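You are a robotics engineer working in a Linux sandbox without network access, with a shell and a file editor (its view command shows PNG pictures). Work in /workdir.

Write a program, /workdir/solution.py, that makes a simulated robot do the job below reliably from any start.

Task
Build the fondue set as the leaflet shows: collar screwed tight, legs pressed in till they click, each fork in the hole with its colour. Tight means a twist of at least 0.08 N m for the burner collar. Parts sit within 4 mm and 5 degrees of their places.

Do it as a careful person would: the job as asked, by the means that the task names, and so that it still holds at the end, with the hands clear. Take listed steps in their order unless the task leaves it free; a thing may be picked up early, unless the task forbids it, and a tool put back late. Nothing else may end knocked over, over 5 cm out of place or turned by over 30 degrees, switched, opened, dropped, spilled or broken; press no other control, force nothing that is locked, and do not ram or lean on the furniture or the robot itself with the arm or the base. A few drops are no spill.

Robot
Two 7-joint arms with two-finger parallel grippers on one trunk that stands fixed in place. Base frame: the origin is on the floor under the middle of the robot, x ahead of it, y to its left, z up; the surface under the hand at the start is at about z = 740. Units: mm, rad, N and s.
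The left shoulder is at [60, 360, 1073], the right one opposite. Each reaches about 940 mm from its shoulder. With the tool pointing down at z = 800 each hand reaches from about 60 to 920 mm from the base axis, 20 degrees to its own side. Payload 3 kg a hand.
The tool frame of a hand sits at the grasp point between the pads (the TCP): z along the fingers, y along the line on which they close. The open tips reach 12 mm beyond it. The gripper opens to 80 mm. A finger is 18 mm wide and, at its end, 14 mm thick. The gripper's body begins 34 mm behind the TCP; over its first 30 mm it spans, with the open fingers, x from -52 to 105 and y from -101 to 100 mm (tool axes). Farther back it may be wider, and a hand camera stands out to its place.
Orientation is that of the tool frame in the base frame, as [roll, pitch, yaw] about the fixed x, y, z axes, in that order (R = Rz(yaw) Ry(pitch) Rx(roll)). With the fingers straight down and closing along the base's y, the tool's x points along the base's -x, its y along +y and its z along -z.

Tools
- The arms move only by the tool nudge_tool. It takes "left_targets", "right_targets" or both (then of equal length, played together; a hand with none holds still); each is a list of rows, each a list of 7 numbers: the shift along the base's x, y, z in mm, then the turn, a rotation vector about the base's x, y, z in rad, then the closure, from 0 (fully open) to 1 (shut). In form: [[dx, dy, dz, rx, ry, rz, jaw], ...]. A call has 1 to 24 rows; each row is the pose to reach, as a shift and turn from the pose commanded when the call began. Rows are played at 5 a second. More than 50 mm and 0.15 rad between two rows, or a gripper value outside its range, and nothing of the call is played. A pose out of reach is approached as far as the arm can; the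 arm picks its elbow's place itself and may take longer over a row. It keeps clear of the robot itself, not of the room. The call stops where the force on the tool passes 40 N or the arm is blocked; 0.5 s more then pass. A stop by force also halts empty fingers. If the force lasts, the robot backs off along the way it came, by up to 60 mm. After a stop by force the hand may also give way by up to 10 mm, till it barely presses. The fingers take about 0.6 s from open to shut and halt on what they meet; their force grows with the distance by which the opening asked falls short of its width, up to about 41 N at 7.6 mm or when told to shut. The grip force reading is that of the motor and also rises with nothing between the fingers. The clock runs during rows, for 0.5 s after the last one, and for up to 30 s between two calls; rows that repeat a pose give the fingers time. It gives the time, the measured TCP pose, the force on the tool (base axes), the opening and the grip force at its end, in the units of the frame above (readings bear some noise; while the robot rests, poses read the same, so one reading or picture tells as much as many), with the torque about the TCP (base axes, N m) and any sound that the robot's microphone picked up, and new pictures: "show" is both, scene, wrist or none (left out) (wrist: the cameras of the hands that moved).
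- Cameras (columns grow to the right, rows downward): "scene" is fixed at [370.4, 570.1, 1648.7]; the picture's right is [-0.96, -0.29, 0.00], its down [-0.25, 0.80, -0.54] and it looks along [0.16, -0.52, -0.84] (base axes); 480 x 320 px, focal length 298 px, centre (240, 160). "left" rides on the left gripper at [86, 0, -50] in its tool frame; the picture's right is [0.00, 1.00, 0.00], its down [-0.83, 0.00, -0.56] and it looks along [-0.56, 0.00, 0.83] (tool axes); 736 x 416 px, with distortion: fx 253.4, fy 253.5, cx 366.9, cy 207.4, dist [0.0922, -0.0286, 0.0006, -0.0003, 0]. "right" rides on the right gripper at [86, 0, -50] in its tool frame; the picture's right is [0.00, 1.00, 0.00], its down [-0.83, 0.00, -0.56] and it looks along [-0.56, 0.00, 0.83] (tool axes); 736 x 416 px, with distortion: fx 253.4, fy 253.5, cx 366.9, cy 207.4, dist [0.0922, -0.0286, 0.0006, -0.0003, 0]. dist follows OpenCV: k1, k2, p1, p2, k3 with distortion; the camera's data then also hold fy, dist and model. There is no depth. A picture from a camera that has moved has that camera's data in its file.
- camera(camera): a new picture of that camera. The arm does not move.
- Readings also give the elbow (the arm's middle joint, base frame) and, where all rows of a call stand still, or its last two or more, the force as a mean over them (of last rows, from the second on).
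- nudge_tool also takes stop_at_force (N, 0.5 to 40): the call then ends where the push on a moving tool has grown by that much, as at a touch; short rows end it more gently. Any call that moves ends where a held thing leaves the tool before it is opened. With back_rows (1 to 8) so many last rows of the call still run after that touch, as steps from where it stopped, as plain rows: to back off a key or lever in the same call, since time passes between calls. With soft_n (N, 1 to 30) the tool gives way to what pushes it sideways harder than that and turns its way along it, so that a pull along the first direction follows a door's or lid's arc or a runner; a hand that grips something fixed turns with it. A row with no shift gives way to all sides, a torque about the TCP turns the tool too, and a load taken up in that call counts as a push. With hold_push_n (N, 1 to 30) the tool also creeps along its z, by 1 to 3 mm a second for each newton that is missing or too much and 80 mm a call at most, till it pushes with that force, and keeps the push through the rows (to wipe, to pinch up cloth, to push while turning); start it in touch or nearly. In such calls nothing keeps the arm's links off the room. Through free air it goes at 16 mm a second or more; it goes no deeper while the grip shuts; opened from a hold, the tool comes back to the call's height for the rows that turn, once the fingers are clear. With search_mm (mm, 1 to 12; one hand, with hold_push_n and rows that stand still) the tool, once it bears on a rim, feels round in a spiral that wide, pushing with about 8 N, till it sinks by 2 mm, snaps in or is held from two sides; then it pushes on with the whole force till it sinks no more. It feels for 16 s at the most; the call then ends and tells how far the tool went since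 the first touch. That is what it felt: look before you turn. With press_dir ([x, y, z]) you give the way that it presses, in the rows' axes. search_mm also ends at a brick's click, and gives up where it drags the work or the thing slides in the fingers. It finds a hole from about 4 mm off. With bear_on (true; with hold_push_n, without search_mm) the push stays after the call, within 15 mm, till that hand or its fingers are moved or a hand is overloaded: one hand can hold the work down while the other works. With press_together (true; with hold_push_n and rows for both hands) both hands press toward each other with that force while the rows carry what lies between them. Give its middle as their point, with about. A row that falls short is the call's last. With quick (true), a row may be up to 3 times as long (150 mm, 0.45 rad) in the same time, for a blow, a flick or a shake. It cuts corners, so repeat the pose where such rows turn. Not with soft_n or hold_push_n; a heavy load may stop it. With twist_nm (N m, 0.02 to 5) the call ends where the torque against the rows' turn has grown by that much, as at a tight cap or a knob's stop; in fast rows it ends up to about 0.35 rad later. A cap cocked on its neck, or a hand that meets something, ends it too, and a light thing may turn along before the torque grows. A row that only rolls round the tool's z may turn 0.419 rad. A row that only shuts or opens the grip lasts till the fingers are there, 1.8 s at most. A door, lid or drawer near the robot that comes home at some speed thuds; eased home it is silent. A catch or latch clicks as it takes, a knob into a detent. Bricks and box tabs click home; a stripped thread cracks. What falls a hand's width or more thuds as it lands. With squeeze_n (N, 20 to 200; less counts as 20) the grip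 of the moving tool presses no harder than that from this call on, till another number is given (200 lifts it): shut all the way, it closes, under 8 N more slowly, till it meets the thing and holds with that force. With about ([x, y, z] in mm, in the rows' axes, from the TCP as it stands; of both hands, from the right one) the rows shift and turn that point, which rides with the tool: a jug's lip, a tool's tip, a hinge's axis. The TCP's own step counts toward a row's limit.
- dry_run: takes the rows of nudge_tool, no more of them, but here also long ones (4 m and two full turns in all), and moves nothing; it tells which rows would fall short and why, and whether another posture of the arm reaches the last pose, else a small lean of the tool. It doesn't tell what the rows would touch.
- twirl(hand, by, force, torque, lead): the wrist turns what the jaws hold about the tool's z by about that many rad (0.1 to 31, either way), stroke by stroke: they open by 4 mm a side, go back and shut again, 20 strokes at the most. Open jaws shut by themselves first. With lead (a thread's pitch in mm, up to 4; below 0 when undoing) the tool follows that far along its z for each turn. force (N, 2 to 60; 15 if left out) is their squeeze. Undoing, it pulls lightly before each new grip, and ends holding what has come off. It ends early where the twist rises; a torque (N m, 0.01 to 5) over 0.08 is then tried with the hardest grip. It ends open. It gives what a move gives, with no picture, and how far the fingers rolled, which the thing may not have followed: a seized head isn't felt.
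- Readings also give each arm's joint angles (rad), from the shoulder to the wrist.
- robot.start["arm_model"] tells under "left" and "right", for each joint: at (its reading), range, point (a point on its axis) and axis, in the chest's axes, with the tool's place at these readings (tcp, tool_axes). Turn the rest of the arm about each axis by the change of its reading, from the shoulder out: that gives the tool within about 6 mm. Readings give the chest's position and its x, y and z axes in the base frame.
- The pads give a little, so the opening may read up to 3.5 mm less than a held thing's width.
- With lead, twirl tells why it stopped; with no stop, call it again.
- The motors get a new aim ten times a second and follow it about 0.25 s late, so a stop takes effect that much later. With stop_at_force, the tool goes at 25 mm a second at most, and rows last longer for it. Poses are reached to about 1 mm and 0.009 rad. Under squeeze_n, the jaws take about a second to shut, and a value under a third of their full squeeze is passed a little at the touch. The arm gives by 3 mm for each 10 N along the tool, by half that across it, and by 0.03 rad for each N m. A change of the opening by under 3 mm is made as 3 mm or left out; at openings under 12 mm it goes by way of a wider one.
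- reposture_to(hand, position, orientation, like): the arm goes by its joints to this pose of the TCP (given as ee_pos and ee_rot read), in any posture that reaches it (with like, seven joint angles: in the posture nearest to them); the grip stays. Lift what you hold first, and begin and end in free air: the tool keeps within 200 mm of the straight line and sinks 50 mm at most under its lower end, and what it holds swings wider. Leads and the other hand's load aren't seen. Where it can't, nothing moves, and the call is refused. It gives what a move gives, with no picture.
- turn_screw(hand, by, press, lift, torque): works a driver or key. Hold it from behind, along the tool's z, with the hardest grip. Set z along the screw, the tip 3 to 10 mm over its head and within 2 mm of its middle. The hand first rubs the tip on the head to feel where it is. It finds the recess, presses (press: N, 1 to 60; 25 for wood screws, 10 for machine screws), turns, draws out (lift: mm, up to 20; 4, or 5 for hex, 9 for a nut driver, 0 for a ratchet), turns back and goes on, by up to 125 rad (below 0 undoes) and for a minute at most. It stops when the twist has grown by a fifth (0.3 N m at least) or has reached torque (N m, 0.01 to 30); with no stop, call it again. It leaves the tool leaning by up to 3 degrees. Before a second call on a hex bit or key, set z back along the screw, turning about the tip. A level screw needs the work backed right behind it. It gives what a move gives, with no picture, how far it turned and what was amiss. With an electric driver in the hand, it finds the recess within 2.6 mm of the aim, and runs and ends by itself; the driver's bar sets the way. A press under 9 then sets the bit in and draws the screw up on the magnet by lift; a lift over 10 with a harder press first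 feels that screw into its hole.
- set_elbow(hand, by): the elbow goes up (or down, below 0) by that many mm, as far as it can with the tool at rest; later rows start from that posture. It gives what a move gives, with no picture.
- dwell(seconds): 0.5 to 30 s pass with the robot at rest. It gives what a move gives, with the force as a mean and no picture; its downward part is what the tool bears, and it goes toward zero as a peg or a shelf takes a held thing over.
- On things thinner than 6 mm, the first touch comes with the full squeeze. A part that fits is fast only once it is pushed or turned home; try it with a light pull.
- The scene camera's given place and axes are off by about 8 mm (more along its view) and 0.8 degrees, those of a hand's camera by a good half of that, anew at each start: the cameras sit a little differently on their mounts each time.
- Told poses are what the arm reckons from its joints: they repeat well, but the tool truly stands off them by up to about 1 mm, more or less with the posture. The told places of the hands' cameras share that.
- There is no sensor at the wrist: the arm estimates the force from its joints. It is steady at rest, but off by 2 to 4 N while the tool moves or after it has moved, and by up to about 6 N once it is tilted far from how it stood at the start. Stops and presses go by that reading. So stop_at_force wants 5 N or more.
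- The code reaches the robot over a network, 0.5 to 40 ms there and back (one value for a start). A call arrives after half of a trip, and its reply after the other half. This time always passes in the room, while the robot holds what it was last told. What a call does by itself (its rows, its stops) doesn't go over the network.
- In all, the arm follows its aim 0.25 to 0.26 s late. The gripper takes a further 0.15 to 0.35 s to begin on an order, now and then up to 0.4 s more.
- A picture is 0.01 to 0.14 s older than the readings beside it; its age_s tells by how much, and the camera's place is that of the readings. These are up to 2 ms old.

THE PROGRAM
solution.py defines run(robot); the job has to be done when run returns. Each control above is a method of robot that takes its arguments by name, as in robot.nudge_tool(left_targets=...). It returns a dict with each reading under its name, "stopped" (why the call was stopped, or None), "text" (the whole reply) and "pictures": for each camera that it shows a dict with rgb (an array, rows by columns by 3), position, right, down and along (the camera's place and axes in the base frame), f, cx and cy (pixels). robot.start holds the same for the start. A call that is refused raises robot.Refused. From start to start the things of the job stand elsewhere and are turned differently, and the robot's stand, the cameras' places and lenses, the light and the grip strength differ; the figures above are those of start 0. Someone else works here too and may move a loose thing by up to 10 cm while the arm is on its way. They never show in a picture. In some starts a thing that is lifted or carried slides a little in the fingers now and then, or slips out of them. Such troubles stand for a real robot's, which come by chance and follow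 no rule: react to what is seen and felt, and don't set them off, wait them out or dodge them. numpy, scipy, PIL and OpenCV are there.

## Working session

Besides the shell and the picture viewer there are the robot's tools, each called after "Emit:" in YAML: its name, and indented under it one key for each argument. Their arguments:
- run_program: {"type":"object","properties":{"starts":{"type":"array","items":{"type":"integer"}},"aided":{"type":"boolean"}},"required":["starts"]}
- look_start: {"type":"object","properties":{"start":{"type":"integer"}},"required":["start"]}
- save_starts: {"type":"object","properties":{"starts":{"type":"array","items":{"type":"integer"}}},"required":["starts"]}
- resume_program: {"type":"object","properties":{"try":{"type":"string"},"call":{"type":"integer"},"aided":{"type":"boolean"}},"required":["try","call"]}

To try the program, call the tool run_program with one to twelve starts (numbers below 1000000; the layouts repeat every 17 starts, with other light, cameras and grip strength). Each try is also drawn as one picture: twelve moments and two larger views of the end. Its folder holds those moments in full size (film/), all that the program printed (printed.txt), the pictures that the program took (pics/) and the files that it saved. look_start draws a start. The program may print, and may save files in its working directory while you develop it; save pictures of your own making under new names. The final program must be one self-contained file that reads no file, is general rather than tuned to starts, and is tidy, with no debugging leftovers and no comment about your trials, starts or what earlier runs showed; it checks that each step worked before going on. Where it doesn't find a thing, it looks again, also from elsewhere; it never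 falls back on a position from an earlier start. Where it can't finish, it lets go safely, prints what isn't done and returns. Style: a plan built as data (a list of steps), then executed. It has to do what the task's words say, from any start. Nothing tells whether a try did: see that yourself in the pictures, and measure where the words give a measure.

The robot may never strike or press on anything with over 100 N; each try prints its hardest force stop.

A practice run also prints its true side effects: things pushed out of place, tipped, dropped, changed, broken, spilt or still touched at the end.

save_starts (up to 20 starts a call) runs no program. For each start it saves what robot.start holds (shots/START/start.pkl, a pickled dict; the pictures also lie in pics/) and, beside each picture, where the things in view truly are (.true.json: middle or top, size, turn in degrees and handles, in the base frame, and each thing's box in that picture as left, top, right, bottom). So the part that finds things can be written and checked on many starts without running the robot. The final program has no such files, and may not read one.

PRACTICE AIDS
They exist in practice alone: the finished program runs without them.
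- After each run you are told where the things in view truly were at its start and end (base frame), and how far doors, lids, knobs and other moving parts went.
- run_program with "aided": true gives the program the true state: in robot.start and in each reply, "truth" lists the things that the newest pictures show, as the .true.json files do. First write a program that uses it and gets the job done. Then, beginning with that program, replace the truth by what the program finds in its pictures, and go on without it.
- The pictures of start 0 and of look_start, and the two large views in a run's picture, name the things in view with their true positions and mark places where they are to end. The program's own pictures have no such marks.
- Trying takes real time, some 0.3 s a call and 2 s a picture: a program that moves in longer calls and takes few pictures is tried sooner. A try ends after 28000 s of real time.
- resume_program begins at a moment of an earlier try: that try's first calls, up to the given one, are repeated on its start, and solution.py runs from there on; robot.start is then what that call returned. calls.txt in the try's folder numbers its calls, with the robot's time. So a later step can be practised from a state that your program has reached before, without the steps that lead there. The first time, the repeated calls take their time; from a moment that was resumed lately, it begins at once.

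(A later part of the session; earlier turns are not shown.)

```bash
cd /workdir && cat src/00_head.py src/10_parts.py src/30_arm.py
```

```text
"""Builds the fondue set in the order of its leaflet.

The hand cameras are calibrated on the board, every part is found by matching a model of its edges
and colours, and PLAN (at the end of the file) is then worked off step by step.
Lengths are in mm, angles in rad, forces in N. A pose is a 4 x 4 matrix.
"""
from contextlib import contextmanager, suppress
from dataclasses import dataclass, field, replace
from functools import cached_property, partial
from itertools import product

import cv2
import numpy as np
from scipy.spatial import cKDTree
from scipy.spatial.transform import Rotation

X, Y, Z = np.eye(3)


class Trouble(Exception):
    """An action did not come out as it should."""


class Missing(Trouble):
    """A part is nowhere to be seen; trying again is of no use."""


class Refusal(Trouble):
    """Something could not be done, but nothing has come to harm."""


# ------------------------------------------------------------------------------------------ geometry

def shift(x=0.0, y=0.0, z=0.0):
    """Translation; the arguments may be arrays, which gives a stack of poses."""
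    offset = np.stack(np.broadcast_arrays(x, y, z), -1)
    pose = np.tile(np.eye(4), offset.shape[:-1] + (1, 1))
    pose[..., :3, 3] = offset
    return pose


def turn(axis, angle=1.0):
    """Rotation by the vector axis * angle; an array of angles gives a stack of poses."""
    vector = np.asarray(angle, float)[..., None] * np.asarray(axis, float)
    pose = np.tile(np.eye(4), vector.shape[:-1] + (1, 1))
    pose[..., :3, :3] = Rotation.from_rotvec(vector.reshape(-1, 3)).as_matrix().reshape(vector.shape + (3,))
    return pose


def inverse(pose):
    return np.linalg.inv(pose)


def apply(pose, points):
    return rotate(pose, points) + pose[..., None, :3, 3]


def rotate(pose, vectors):
    return np.asarray(vectors) @ np.swapaxes(pose[..., :3, :3], -1, -2)


def spot(pose):
    return pose[..., :3, 3]


def length(vectors):
    return np.linalg.norm(vectors, axis=-1)


def unit(vectors):
    return vectors / np.maximum(length(vectors), 1e-9)[..., None]


def turn_between(start, end):
    """Rotation vector, in base axes, that takes one orientation to the other."""
    return Rotation.from_matrix(end[..., :3, :3] @ np.swapaxes(start[..., :3, :3], -1, -2)).as_rotvec()


def heading(pose):
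    """The turn about the vertical that is left of a pose once its lean is taken out."""
    return np.arctan2(pose[..., 1, 0] - pose[..., 0, 1], pose[..., 0, 0] + pose[..., 1, 1])


def lean(pose):
    return np.arccos(np.clip(pose[..., 2, 2], -1, 1))


def raised(pose, height):
    return shift(z=height) @ pose


def swung(pose, rotation, pivot):
    """The pose turned about a point by a rotation vector in base axes."""
    return shift(*pivot) @ turn(rotation) @ shift(*-pivot) @ pose


def spread_over(start, end, gap):
    return np.linspace(start, end, max(2, int(np.ceil(np.max(length(np.atleast_1d(np.subtract(end, start)))) / gap)) + 1))


def box_skin(low, high, gap=5.0):
    """Points on the surface of a box."""
    grid = np.stack(np.meshgrid(*(spread_over(a, b, gap) for a, b in zip(low, high))), -1).reshape(-1, 3)
    return grid[(np.isclose(grid, low) | np.isclose(grid, high)).any(1)]


def hoop(radius, z, count, x=0.0, y=0.0, first=0.0):
    angle = first + np.arange(count) * 2 * np.pi / count
    return np.c_[x + radius * np.cos(angle), y + radius * np.sin(angle), np.full(count, float(z))]


def lathe_skin(*profile, gap=5.0):
    """Points on the surface that a profile of (radius, z) corners sweeps about the z axis."""
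    outline = np.concatenate([spread_over(a, b, gap) for a, b in zip(profile, profile[1:])])
    return np.concatenate([hoop(r, z, int(2 * np.pi * r / gap) + 1) for r, z in outline])


DOWN = turn(Y, np.pi)


# --------------------------------------------------------------------------------------------- parts

WIRE = 2


def edge_rows(points, tangents, facing, limb, tone):
    """Edge points: place, direction, the way the face looks, a rod's radius, and which side is brighter.

    Seen from the camera, tone +1 means brighter on the right of the direction (outside a circle or rod),
    0 means either way, and WIRE stands for a rod so thin that it shows as a line.
    """
    count = len(points)
    return np.c_[points, np.broadcast_to(tangents, (count, 3)), np.broadcast_to(facing, (count, 3)),
                 np.full(count, float(limb)), np.full(count, float(tone))]


def circle(radius, z, x=0.0, y=0.0, tone=0, half=0, count=0):
    """A level circle seen from above, or only its near (half=1) or far (half=-1) half."""
    radial = hoop(1, 0, count or int(np.clip(radius * 1.5, 8, 48)))
    return edge_rows(radial * radius + (x, y, z), np.cross(Z, radial), half * radial if half else Z, 0, tone)


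def line(start, end, tone=0, facing=Z, limb=0.0, gap=5.0):
    marks = spread_over(np.array(start, float), end, gap)
    return edge_rows((marks[1:] + marks[:-1]) / 2, unit(marks[-1] - marks[0]), facing, limb, tone)


def rod(start, end, radius, tone=0, gap=5.0):
    """The two outlines of a cylinder, wherever they lie for the camera."""
    return np.r_[line(start, end, tone, 0, radius, gap), line(end, start, tone, 0, radius, gap)]


def post(radius, low, high, x=0.0, y=0.0, tone=0, gap=5.0):
    return rod((x, y, low), (x, y, high), radius, tone, gap)


def frame(x0, x1, y0, y1, z, tone=0, gap=8.0):
    corners = [(x0, y0, z), (x1, y0, z), (x1, y1, z), (x0, y1, z)]
    return np.concatenate([line(a, b, tone, gap=gap) for a, b in zip(corners, corners[1:] + corners[:1])])


def flanks(x, y, low, high, count=8):
    """The upright and lower edges of the four sides of a block."""
    corners, up = np.array([(-x, -y, low), (x, -y, low), (x, y, low), (-x, y, low)]), (high - low) * Z
    return np.concatenate([line(p, q, facing=unit(np.cross(b - a, Z)), gap=np.clip(length(q - p) / count, 5, 10))
                           for a, b in zip(corners, np.roll(corners, -1, 0)) for p, q in ((a, b), (a, a + up), (b, b + up))])


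@dataclass(eq=False)
class Kind:
    """What a part looks like and how much room it takes, in its own frame."""
    name: str
    skin: np.ndarray
    outlines: list = ()
    swatches: list = ()             # (colour, points); a part without a hub is searched for by the first point
    rest: np.ndarray = field(default_factory=shift)     # its pose when it is laid out on a top at z = 0
    folds: int = 1                  # it looks the same so many times in a turn; 0 if it is round
    swing: float = np.pi            # how far it may be turned either way
    hub: int = 0                    # so many of its first outlines are round about z; it is searched for by those
    awkward: bool = False           # it takes the other hand's camera to see how it lies in the fingers

    @cached_property
    def edges(self):
        return np.concatenate(self.outlines).astype(np.float32)

    @cached_property
    def middle(self):
        return (self.skin.min(0) + self.skin.max(0)) / 2

    @cached_property
    def radius(self):
        return length(self.skin - self.middle).max()


TABLE_LEVEL = 740.0
BOARD_TOP = 25.5
RECESS_DEPTH = 12.0
SOCKETS = [(x, y) for x in (45.3, -45.3) for y in (45.3, -45.3)]
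BOWL_RECESSES = [(x, -135.0) for x in (66.0, 0.0, -66.0)]
PINS = [(-58, 10.5), (-58, -10.5), (-88, 145), (88, 145)]
RAIL_HOLES = dict(zip(("red", "yellow", "green", "blue", "white", "purple"), np.arange(-65.0, 66, 26)))
FORK_DEPTH, FORK_PLAY = 45.0, 2.0       # of a fork's hole; the play is that to each of its four sides
LYING = turn(Y, -np.pi / 2)

BOARD = Kind(
    "board",
    np.concatenate([box_skin((-105, -175, -BOARD_TOP), (105, 175, 0))]
                   + [lathe_skin((3, 0), (3, 16)) + (x, y, 0) for x, y in PINS]),
    [circle(27.2, 0, tone=1), frame(-105, 105, -175, 175, 0, gap=10), flanks(105, 175, -22.2, 0),
     np.concatenate([circle(25.2, 0, x, y, tone=1) for x, y in BOWL_RECESSES]),
     np.concatenate([circle(7.85, 0, x, y, tone=1) for x, y in SOCKETS]),
     np.concatenate([circle(4.0, 0, x, y, tone=1) for x, y in SOCKETS])],
    [("wood", [(x, y, 0) for y in (-165, 165, 0) for x in (-92, 92)]),
     ("table", [(x, y, -BOARD_TOP) for x, y in ((0, 205), (0, -205), (140, 100), (140, -100), (-130, 100), (-130, -100))])],
    shift(z=BOARD_TOP), hub=1)

BURNER = Kind(
    "burner bowl",
    np.concatenate([lathe_skin((0, 0), (26.4, 0), (26.4, 26)), box_skin((-62, -6, 13), (-26, 6, 16)),
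                    box_skin((-85, -6.5, 13), (-62, 6.5, 26))]),
    [circle(26.3, 25.9), circle(23.4, 26, tone=1), post(26.3, 4, 24),
     line((-60, -6, 15.7), (-29, -6, 15.7), gap=4), line((-29, 6, 15.7), (-60, 6, 15.7), gap=4),
     rod((-83, 0, 20), (-64, 0, 20), 6.9, tone=1, gap=3)],
    [("black", [(-73, 0, 24), (-79, 0, 24), (-67, 0, 24)]), ("light", [(-73, 22, 10), (-73, -22, 10), (-104, 0, 10)])], hub=2)

CUP = Kind(
    "fuel cup", lathe_skin((0, 0), (22, 0), (22, 33), (0, 33)),
    [circle(22, 33), circle(20.2, 33, tone=1), post(22, 4, 31)],
    [("blue", np.r_[[(0, 0, 33)], hoop(15, 33, 6)])], folds=0)

COLLAR = Kind(
    "burner collar", lathe_skin((30, 0), (30, 25), (12.5, 25)),
    [circle(29.3, 24.9), circle(12.8, 25, tone=1), post(29.7, 3, 12), post(29.4, 20, 24, gap=2),
     np.concatenate([circle(2.3, 25, x, y, tone=1)[::2] for x, y, _ in hoop(20.7, 0, 12)])],
    [("dim", [(0, 0, 25)]), ("light", hoop(16, 25, 4))], folds=12)

SNUFFER = Kind(
    "snuffer", lathe_skin((0, 0), (11, 0), (11, 6), (17.4, 6), (17.4, 9), (8.2, 9), (8.2, 26), (0, 26)),
    [circle(17.4, 8.9), circle(16.9, 5.9, half=1), post(8, 10, 23, tone=1, gap=2.5), circle(7.2, 8.9, tone=1, half=1),
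     circle(7.8, 25.4, tone=1, half=-1)],
    [("black", np.r_[[(0, 0, 22)], hoop(4, 24, 3)]), ("light", hoop(28, 5, 6))], folds=0)

LEG = Kind(
    "stand leg", lathe_skin((0, 0), (3, 0), (3, 10), (6.2, 10), (6.2, 95), (3, 95), (3, 107), (0, 107)),
    [post(6.2, 12, 93, tone=1), circle(6.0, 10, tone=1, half=1, count=18), circle(6.2, 95, tone=1, half=-1, count=18), post(3, 97, 106, gap=2)],
    [("black", [(0, 0, z) for z in (52, 20, 36, 68, 84)])], folds=0)

RING = Kind(
    "pot ring",
    np.concatenate([lathe_skin((45, 0), (76, 0), (76, 9), (45, 9), (45, 0))]
                   + [apply(turn(Z, k * np.pi / 2), box_skin((58, -6, 9), (66, 6, 17))) for k in range(4)]),
    [circle(75.7, 9, tone=1, half=-1), circle(75.6, 0, tone=1, half=1), circle(45.4, 8.7, tone=-1, half=1), circle(45, 0.8, tone=-1, half=-1),
     np.concatenate([circle(3.6, 9, x, y, tone=1) for x, y in SOCKETS])],
    [("black", hoop(60, 9, 8)), ("light", np.r_[hoop(25, 0, 3), hoop(95, 0, 4)])], folds=4, hub=4)

POT = Kind(
    "cheese pot",
    np.concatenate([lathe_skin((0, 0), (54, 0), (67, 25), (72, 71.5)),
                    apply(shift(72, 0, 55) @ turn(Y, 1.41), lathe_skin((10, 0), (10, 80), (0, 80)))]),
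    [circle(71.8, 70.9, half=-1), circle(68.6, 71.4, tone=-1), post(70.9, 56, 68, gap=3), rod((84, 0, 57), (147, 0, 67.4), 10.4, tone=1, gap=4)],
    [("black", [(x, 0, 43 + x / 6) for x in (115, 95, 138)]), ("light", np.r_[[(115, 26, 60), (115, -26, 60)], hoop(40, 70, 5)])],
    hub=2, awkward=True)

BOWL = Kind(
    "pickle bowl", lathe_skin((0, 0), (24, 0), (24, 12), (28, 24), (28, 42)),
    [circle(27.7, 41.3, half=-1), circle(24.9, 42, tone=1), circle(23.7, 0.7, half=1), post(27.4, 24, 40, gap=3), post(23.8, 2, 11, gap=3)],
    [("beige", np.r_[[(0, 0, 42)], hoop(14, 42, 5)])], folds=0)

RAIL = Kind(
    "fork rail", box_skin((-100, -22, 0), (100, 22, 45)),
    [frame(-100, 100, -22, 22, 45),
     np.concatenate([circle(6.0, 45, x, y) for x in RAIL_HOLES.values() for y in (-13.5, 13.5)]),
     np.concatenate([circle(3.8, 45, x, tone=1) for x in RAIL_HOLES.values()]),
     circle(3.3, 45, -88, tone=1), circle(5.3, 45, 88, tone=1), flanks(100, 22, 0, 45)],
    [(colour, [(x, -13.5, 45), (x, 13.5, 45)]) for colour, x in RAIL_HOLES.items()])


def fork(colour):
    swatches = [(colour, [(0, 0, z) for z in (200, 191, 209)]), ("black", [(0, 0, z) for z in (152, 128, 178)])]
    return Kind(
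        colour + " fork", lathe_skin((3.5, 0), (3.5, 25), (1.5, 30), (1.5, 120), (6.5, 122), (6.5, 215), (0, 215)),
        [post(6.0, 128, 183, tone=1), post(6.15, 187, 213), circle(6.2, 185.1, half=1, count=14), circle(5.4, 214.6, half=-1, count=16),
         line((0, 0, 24), (0, 0, 116), WIRE, 0, gap=3.5), *(line((0, y, 2), (0, y, 18), WIRE, 0) for y in (-2.5, 2.5))],
        swatches[::-1] if colour == "white" else swatches, shift(z=20) @ LYING, folds=0, awkward=True)


FORKS = {colour: fork(colour) for colour in RAIL_HOLES}

RODS = (LEG, *FORKS.values())


def tumbled(kind, foot, *rims):
    """A round part as it looks from the side and from below, where its foot and its rims, each (radius, z), show."""
    edges = kind.edges.copy()
    edges[(edges[:, :2] * edges[:, 6:8]).sum(1) < 0, 6:9] = Z
    sole = circle(*foot)
    sole[:, 6:9] = -Z
    return replace(kind, outlines=[edges, sole, *(circle(*rim, half=1) for rim in rims)], swatches=[("any", [kind.middle])], hub=0)


TUMBLED = {BURNER: tumbled(BURNER, (26.3, 0), (26.3, 0), (26.3, 26)), CUP: tumbled(CUP, (22, 0), (22, 0), (22, 33)),
           COLLAR: tumbled(COLLAR, (29.7, 0), (29.7, 0), (29.3, 25)), SNUFFER: tumbled(SNUFFER, (11, 0), (11, 0)),
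           BOWL: tumbled(BOWL, (23.7, 0), (27.7, 41.3))}
# A fallen leg is told from shadows by its colour alone; its ends differ only in their pegs.
FALLEN = {**TUMBLED, LEG: replace(LEG, outlines=LEG.outlines[:3], swatches=[("soot", LEG.swatches[0][1])])}

LEAFLET = Kind(
    "leaflet", box_skin((0, -216, -3), (306, 216, 0), gap=7),
    [frame(0, 306, -216, 216, 0, gap=14), frame(13, 72, -178, -80, 0, tone=1, gap=6)],
    [("wood", [(x, y, 0) for x in (20, 64) for y in (-105, -150)]), ("white", [(42, y, 0) for y in (-195, -62, 100)])],
    turn(Y, -np.pi / 3), swing=0.4)

BLOCK_HOLES = [shift(x, 0, 7) for x in (-54, -18, 18, 54)]
LEG_BLOCK = Kind("leg block", box_skin((-72, -22, 0), (72, 22, 17)))
FULL_BLOCK = Kind(
    "block of legs", LEG_BLOCK.skin,
    [frame(-72, 72, -22, 22, 17)] + [LEG.edges + np.r_[spot(hole), np.zeros(8)] for hole in BLOCK_HOLES],
    [("black", [(x, 0, z) for z in (80, 35) for x in (-18, 54, -54, 18)]), ("wood", [(x, y, 17) for x in (-36, 36) for y in (-15, 15)])],
    folds=2)

FORK_IN_RACK = shift(141, 0, 20) @ LYING
FORK_RACK = Kind("fork rack", np.concatenate([box_skin((-42, -105, 0), (88, 105, 6))]
                                             + [box_skin((x, -105, 6), (x + 10, 105, 21)) for x in (-42, 78)]))


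# ---------------------------------------------------------------------------------------------- arms

FULL_OPENING, SHUT = 80.0, 1.2
TRUNK_FRONT = 200.0
GIVE = 0.5          # of the arm under a push, in mm for each N
FINGER = np.concatenate([box_skin((-9, 0, -6), (9, 14, 12), 3.6), box_skin((-10, 2, -34), (10, 14, -10), 5)])
FINGER[:, 1] *= 1 + (12 - FINGER[:, 2]) / 58
PALM = np.concatenate([
    box_skin((-21, -101, -107), (21, 101, -34), 7), box_skin((-22, -95, -140), (22, 95, -107), 12),
    box_skin((-52, -16, -80), (-21, 16, -36), 6), box_skin((73, -15, -78), (107, 15, -48), 6),
    np.concatenate([box_skin((x, -5, -112 + x / 2), (x + 10, 5, -96 + x / 2)) for x in range(21, 72, 10)])])
# Balls that stand for the arm: a joint, how far back from it along the link, how far aside along its axis, the radius.
LINK_BALLS = np.array([
    (6, 50, 0, 47), (6, 100, 0, 48), (6, 145, 0, 48),
    (5, 0, 0, 56), (5, 0, 45, 56), (5, 0, 82, 53), (5, 60, 70, 52), (5, 120, 60, 52), (5, 180, 35, 58), (5, 240, 5, 60), (5, 300, 0, 60),
    (3, 0, -55, 60), (3, 0, 0, 60), (3, 0, 55, 60), (2, 20, 0, 62), (2, 110, 0, 62), (2, 200, 0, 62)])
LINK_RADII = LINK_BALLS[:, 3].astype(float)
BALL = unit(box_skin((-1, -1, -1), (1, 1, 1), 0.25))


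def hand_skin(opening):
    finger = FINGER + (0, opening / 2, 0)
    return np.r_[finger, finger * (1, -1, 1), PALM]


class Arm:
    """One arm: its readings, its kinematics and the calls that move it."""

    def __init__(self, robot, name, readings):
        self.robot, self.name, self.readings = robot, name, readings
        model = robot.start["arm_model"][name]
        chest = shift(*robot.start["chest position"])
        chest[:3, :3] = np.transpose(robot.start["chest axes"])
        self.points, self.axes = apply(chest, model["point"]), unit(rotate(chest, model["axis"]))
        self.zero, (self.low, self.high) = np.array(model["at"], float), np.transpose(model["range"])
        self.tool_at_zero = chest @ shift(*model["tcp"])
        self.tool_at_zero[:3, :3] = Rotation.from_matrix(chest[:3, :3] @ np.transpose(model["tool_axes"])).as_matrix()
        self.outward = np.sign(self.axes[6] @ self.tool_at_zero[:3, 2])      # the way in which the roll axes point
        self.shoulder = self.points[0]
        self.side = np.sign(self.shoulder[1])
        picture = robot.start["pictures"][name]
        camera = shift(*picture["position"])
        camera[:3, :3] = Rotation.from_matrix(np.transpose([picture[key] for key in ("right", "down", "along")])).as_matrix()
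        self.mount = inverse(self.pose) @ camera
        self.jaw = 0.0
        self.held = self.grip = None        # the thing in the hand, and the tool's pose in that thing's frame
        self.span, self.sounds = 0.0, ""    # the opening with which it was gripped, and what has been heard since

    def reading(self, key):
        return np.array(self.readings[f"{self.name}_{key}"], float)

    @property
    def pose(self):
        pose = shift(*self.reading("ee_pos"))
        pose[:3, :3] = Rotation.from_euler("xyz", self.reading("ee_rot")).as_matrix()
        return pose

    @property
    def joints(self):
        return self.reading("joint angles")

    @property
    def opening(self):
        return float(self.reading("opening"))

    def chain(self, joints):
        """For a stack of postures: a point on each joint's axis, the axes, and the tool's pose."""
        motion, points, axes = np.eye(4), [], []
        for point, axis, angles in zip(self.points, self.axes, (joints - self.zero).T):
            motion = motion @ shift(*point) @ turn(axis, angles) @ shift(*-point)
            points.append(apply(motion, [point])[:, 0])
            axes.append(rotate(motion, [axis])[:, 0])
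        return np.stack(points, 1), np.stack(axes, 1), motion @ self.tool_at_zero

    def links(self, joints):
        """Centres of the balls (LINK_RADII) that stand for the arm behind the gripper."""
        points, axes, _ = self.chain(joints)
        joint, back, aside, _ = LINK_BALLS.T
        return points[:, joint] - self.outward * back[:, None] * axes[:, joint - joint % 2] + aside[:, None] * axes[:, joint]

    def skin(self):
        balls = self.links(self.joints[None])[0, :, None] + LINK_RADII[:, None, None] * BALL
        return np.r_[apply(self.pose, hand_skin(self.opening)), balls.reshape(-1, 3)]

    def track(self, poses, joints, rounds=10):
        """Postures near the given ones for a stack of tool poses, and their leeway to the joints' limits (< 0: out of reach)."""
        low, high = np.maximum(self.low, [-9, -9, -9, 0.5, -9, -9, -9]), self.high
        for k in range(rounds):
            points, axes, tool = self.chain(joints)
            miss = np.c_[(spot(poses) - spot(tool)) / 300, turn_between(tool, poses)][..., None]
            jacobian = np.concatenate([np.cross(axes, spot(tool)[:, None] - points) / 300, axes], -1).swapaxes(1, 2)
            ease = 0.5 * (np.exp((low - joints) / 0.3) - np.exp((joints - high) / 0.3)) - joints * (0, 0, 0.25, 0, 0.02, 0, 0)
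            ease = (np.clip(ease, -0.3, 0.3) * (k < rounds - 4))[..., None]
            gram = jacobian @ jacobian.swapaxes(1, 2) + 1e-3 * np.eye(6)
            step = (ease + jacobian.swapaxes(1, 2) @ np.linalg.solve(gram, miss - jacobian @ ease))[..., 0]
            joints = np.clip(joints + step / np.maximum(1, length(step) / 0.6)[:, None], low - 0.3, high + 0.3)
        return joints, np.where(length(miss[..., 0]) < 0.01, np.minimum(joints - low, high - joints).min(1), -1)

    def solve(self, poses):
        """The easiest posture for each of a stack of tool poses, and its leeway."""
        away = spot(poses) - 150 * poses[:, :3, 2] - self.shoulder
        best, leeway = np.zeros((len(poses), 7)), np.full(len(poses), -2.0)
        for roll in (0.0, 1.5, -1.5):
            todo = np.flatnonzero((leeway < 0.3) & (length(away) < 825) & ((roll == 0) | (poses[:, 2, 2] > -0.9)))
            if not len(todo):
                continue
            joints = np.tile([0.0, 0.2, 0.0, 1.9, roll, 0.9, (self.low[6] + self.high[6]) / 2], (len(todo), 1))
            joints[:, 0] = np.arctan2(away[todo, 1], away[todo, 0]) * self.outward
            joints[:, 6] += heading(inverse(self.chain(joints)[2]) @ poses[todo]) * self.outward
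            joints, found = self.track(poses[todo], joints, 20)
            better = found > leeway[todo] + 0.1
            best[todo[better]], leeway[todo[better]] = joints[better], found[better]
        return best, leeway

    def finds_held_at(self, pose):
        self.held.pose, self.grip = pose, inverse(pose) @ self.pose

    def rows(self, poses, jaw=None):
        start = self.pose
        closure = np.full(len(poses), self.jaw if jaw is None else jaw)
        return np.c_[spot(poses) - spot(start), turn_between(start, poses), closure].tolist()

    def call(self, control, **arguments):
        try:
            reply = getattr(self.robot, control)(**arguments)
        except self.robot.Refused as refusal:
            raise Refusal(f"the {self.name} arm declined: {refusal}") from refusal
        self.readings.update(reply)
        self.sounds += str(reply.get("heard", ""))
        if self.held:
            self.held.pose = self.pose @ inverse(self.grip)
            if "left the tool" in reply["text"]:
                self.stay(5)        # the fingers may catch it again
            if self.jaw == 1 and self.opening < max(self.span - 4, SHUT):
                self.held.lost, self.held = True, None
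                raise Trouble("it slipped out of the fingers")
        if "leant on" in reply["text"]:
            raise Trouble(f"the {self.name} arm touched something")
        return reply

    def play(self, poses, **options):
        """Moves through the poses, one row each unless that is too long; returns the reply of the last call made."""
        poses = np.concatenate([glide(start, end, 46, eased=False) for start, end in zip([self.pose, *poses], poses)])
        for some in np.array_split(poses, -(-len(poses) // 21)):
            reply = self.call("nudge_tool", **{f"{self.name}_targets": self.rows(some)}, **options)
            if reply["stopped"] or length(spot(self.pose) - spot(some[-1])) > 15:
                break
        return reply

    def is_at(self, pose, mm, rad):
        return length(spot(self.pose) - spot(pose)) < mm and length(turn_between(self.pose, pose)) < rad

    def reaches(self, poses, mm, rad):
        """Moves through free air; tells whether the hand has come that close to the last pose."""
        stopped = self.play(poses)["stopped"]
        if stopped:
            raise Trouble(f"the {self.name} arm was stopped: {stopped}")
        return self.is_at(poses[-1], mm, rad)

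    def move(self, goal, pace=25.0):
        """Moves along a straight line and makes sure that the hand has arrived."""
        if not any(self.reaches(np.r_[glide(self.pose, goal, pace), [goal]], mm, rad) for mm, rad in ((2.5, 0.025), (6, 0.05))):
            raise Trouble(f"the {self.name} arm fell short")

    def feel(self, goal, force=8.0, pace=4.0):
        """Moves slowly toward the goal; tells whether something was met."""
        return bool(self.play(glide(self.pose, goal, pace, eased=False), stop_at_force=force)["stopped"])

    def stay(self, rows, **options):
        return self.call("nudge_tool", **{f"{self.name}_targets": [[0, 0, 0, 0, 0, 0, self.jaw]] * rows}, **options)

    def ease_off(self):
        """Takes back a downward push."""
        for _ in range(3):
            push = self.reading("ft_force")[2]
            if push > 4:
                self.play(raised(self.pose, GIVE * push * np.array([0.5, 1, 1])))

    def set_opening(self, opening, **options):
        self.jaw = float(np.clip(1 - opening / FULL_OPENING, 0, 1))
        return self.stay(3, **options)

    def take_posture(self, joints):
        """Moves the elbow while the tool stays about where it is; the arm may decline."""
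        with suppress(Refusal):
            self.call("reposture_to", hand=self.name, position=self.reading("ee_pos").tolist(),
                      orientation=self.reading("ee_rot").tolist(), like=joints.tolist())


def paced(distance, angle, pace, eased=True):
    """Shares of a way, one for each row, such that no row is longer than pace."""
    count = int(np.ceil(max(distance / pace, angle / (0.003 * max(pace, 20)), 1e-3))) + 2 * eased
    middles = np.arange(count) + 0.5
    steps = np.minimum(1, np.minimum(middles, count - middles) / 2) if eased else np.ones(count)
    return np.cumsum(steps) / steps.sum()


def glide(start, goal, pace, eased=True):
    """Rows along the straight line between two poses."""
    offset, rotation = spot(goal) - spot(start), turn_between(start, goal)
    shares = paced(length(offset), length(rotation), pace, eased)
    return shift(*(spot(start) + shares[:, None] * offset).T) @ turn(rotation, shares) @ shift(*-spot(start)) @ start
```

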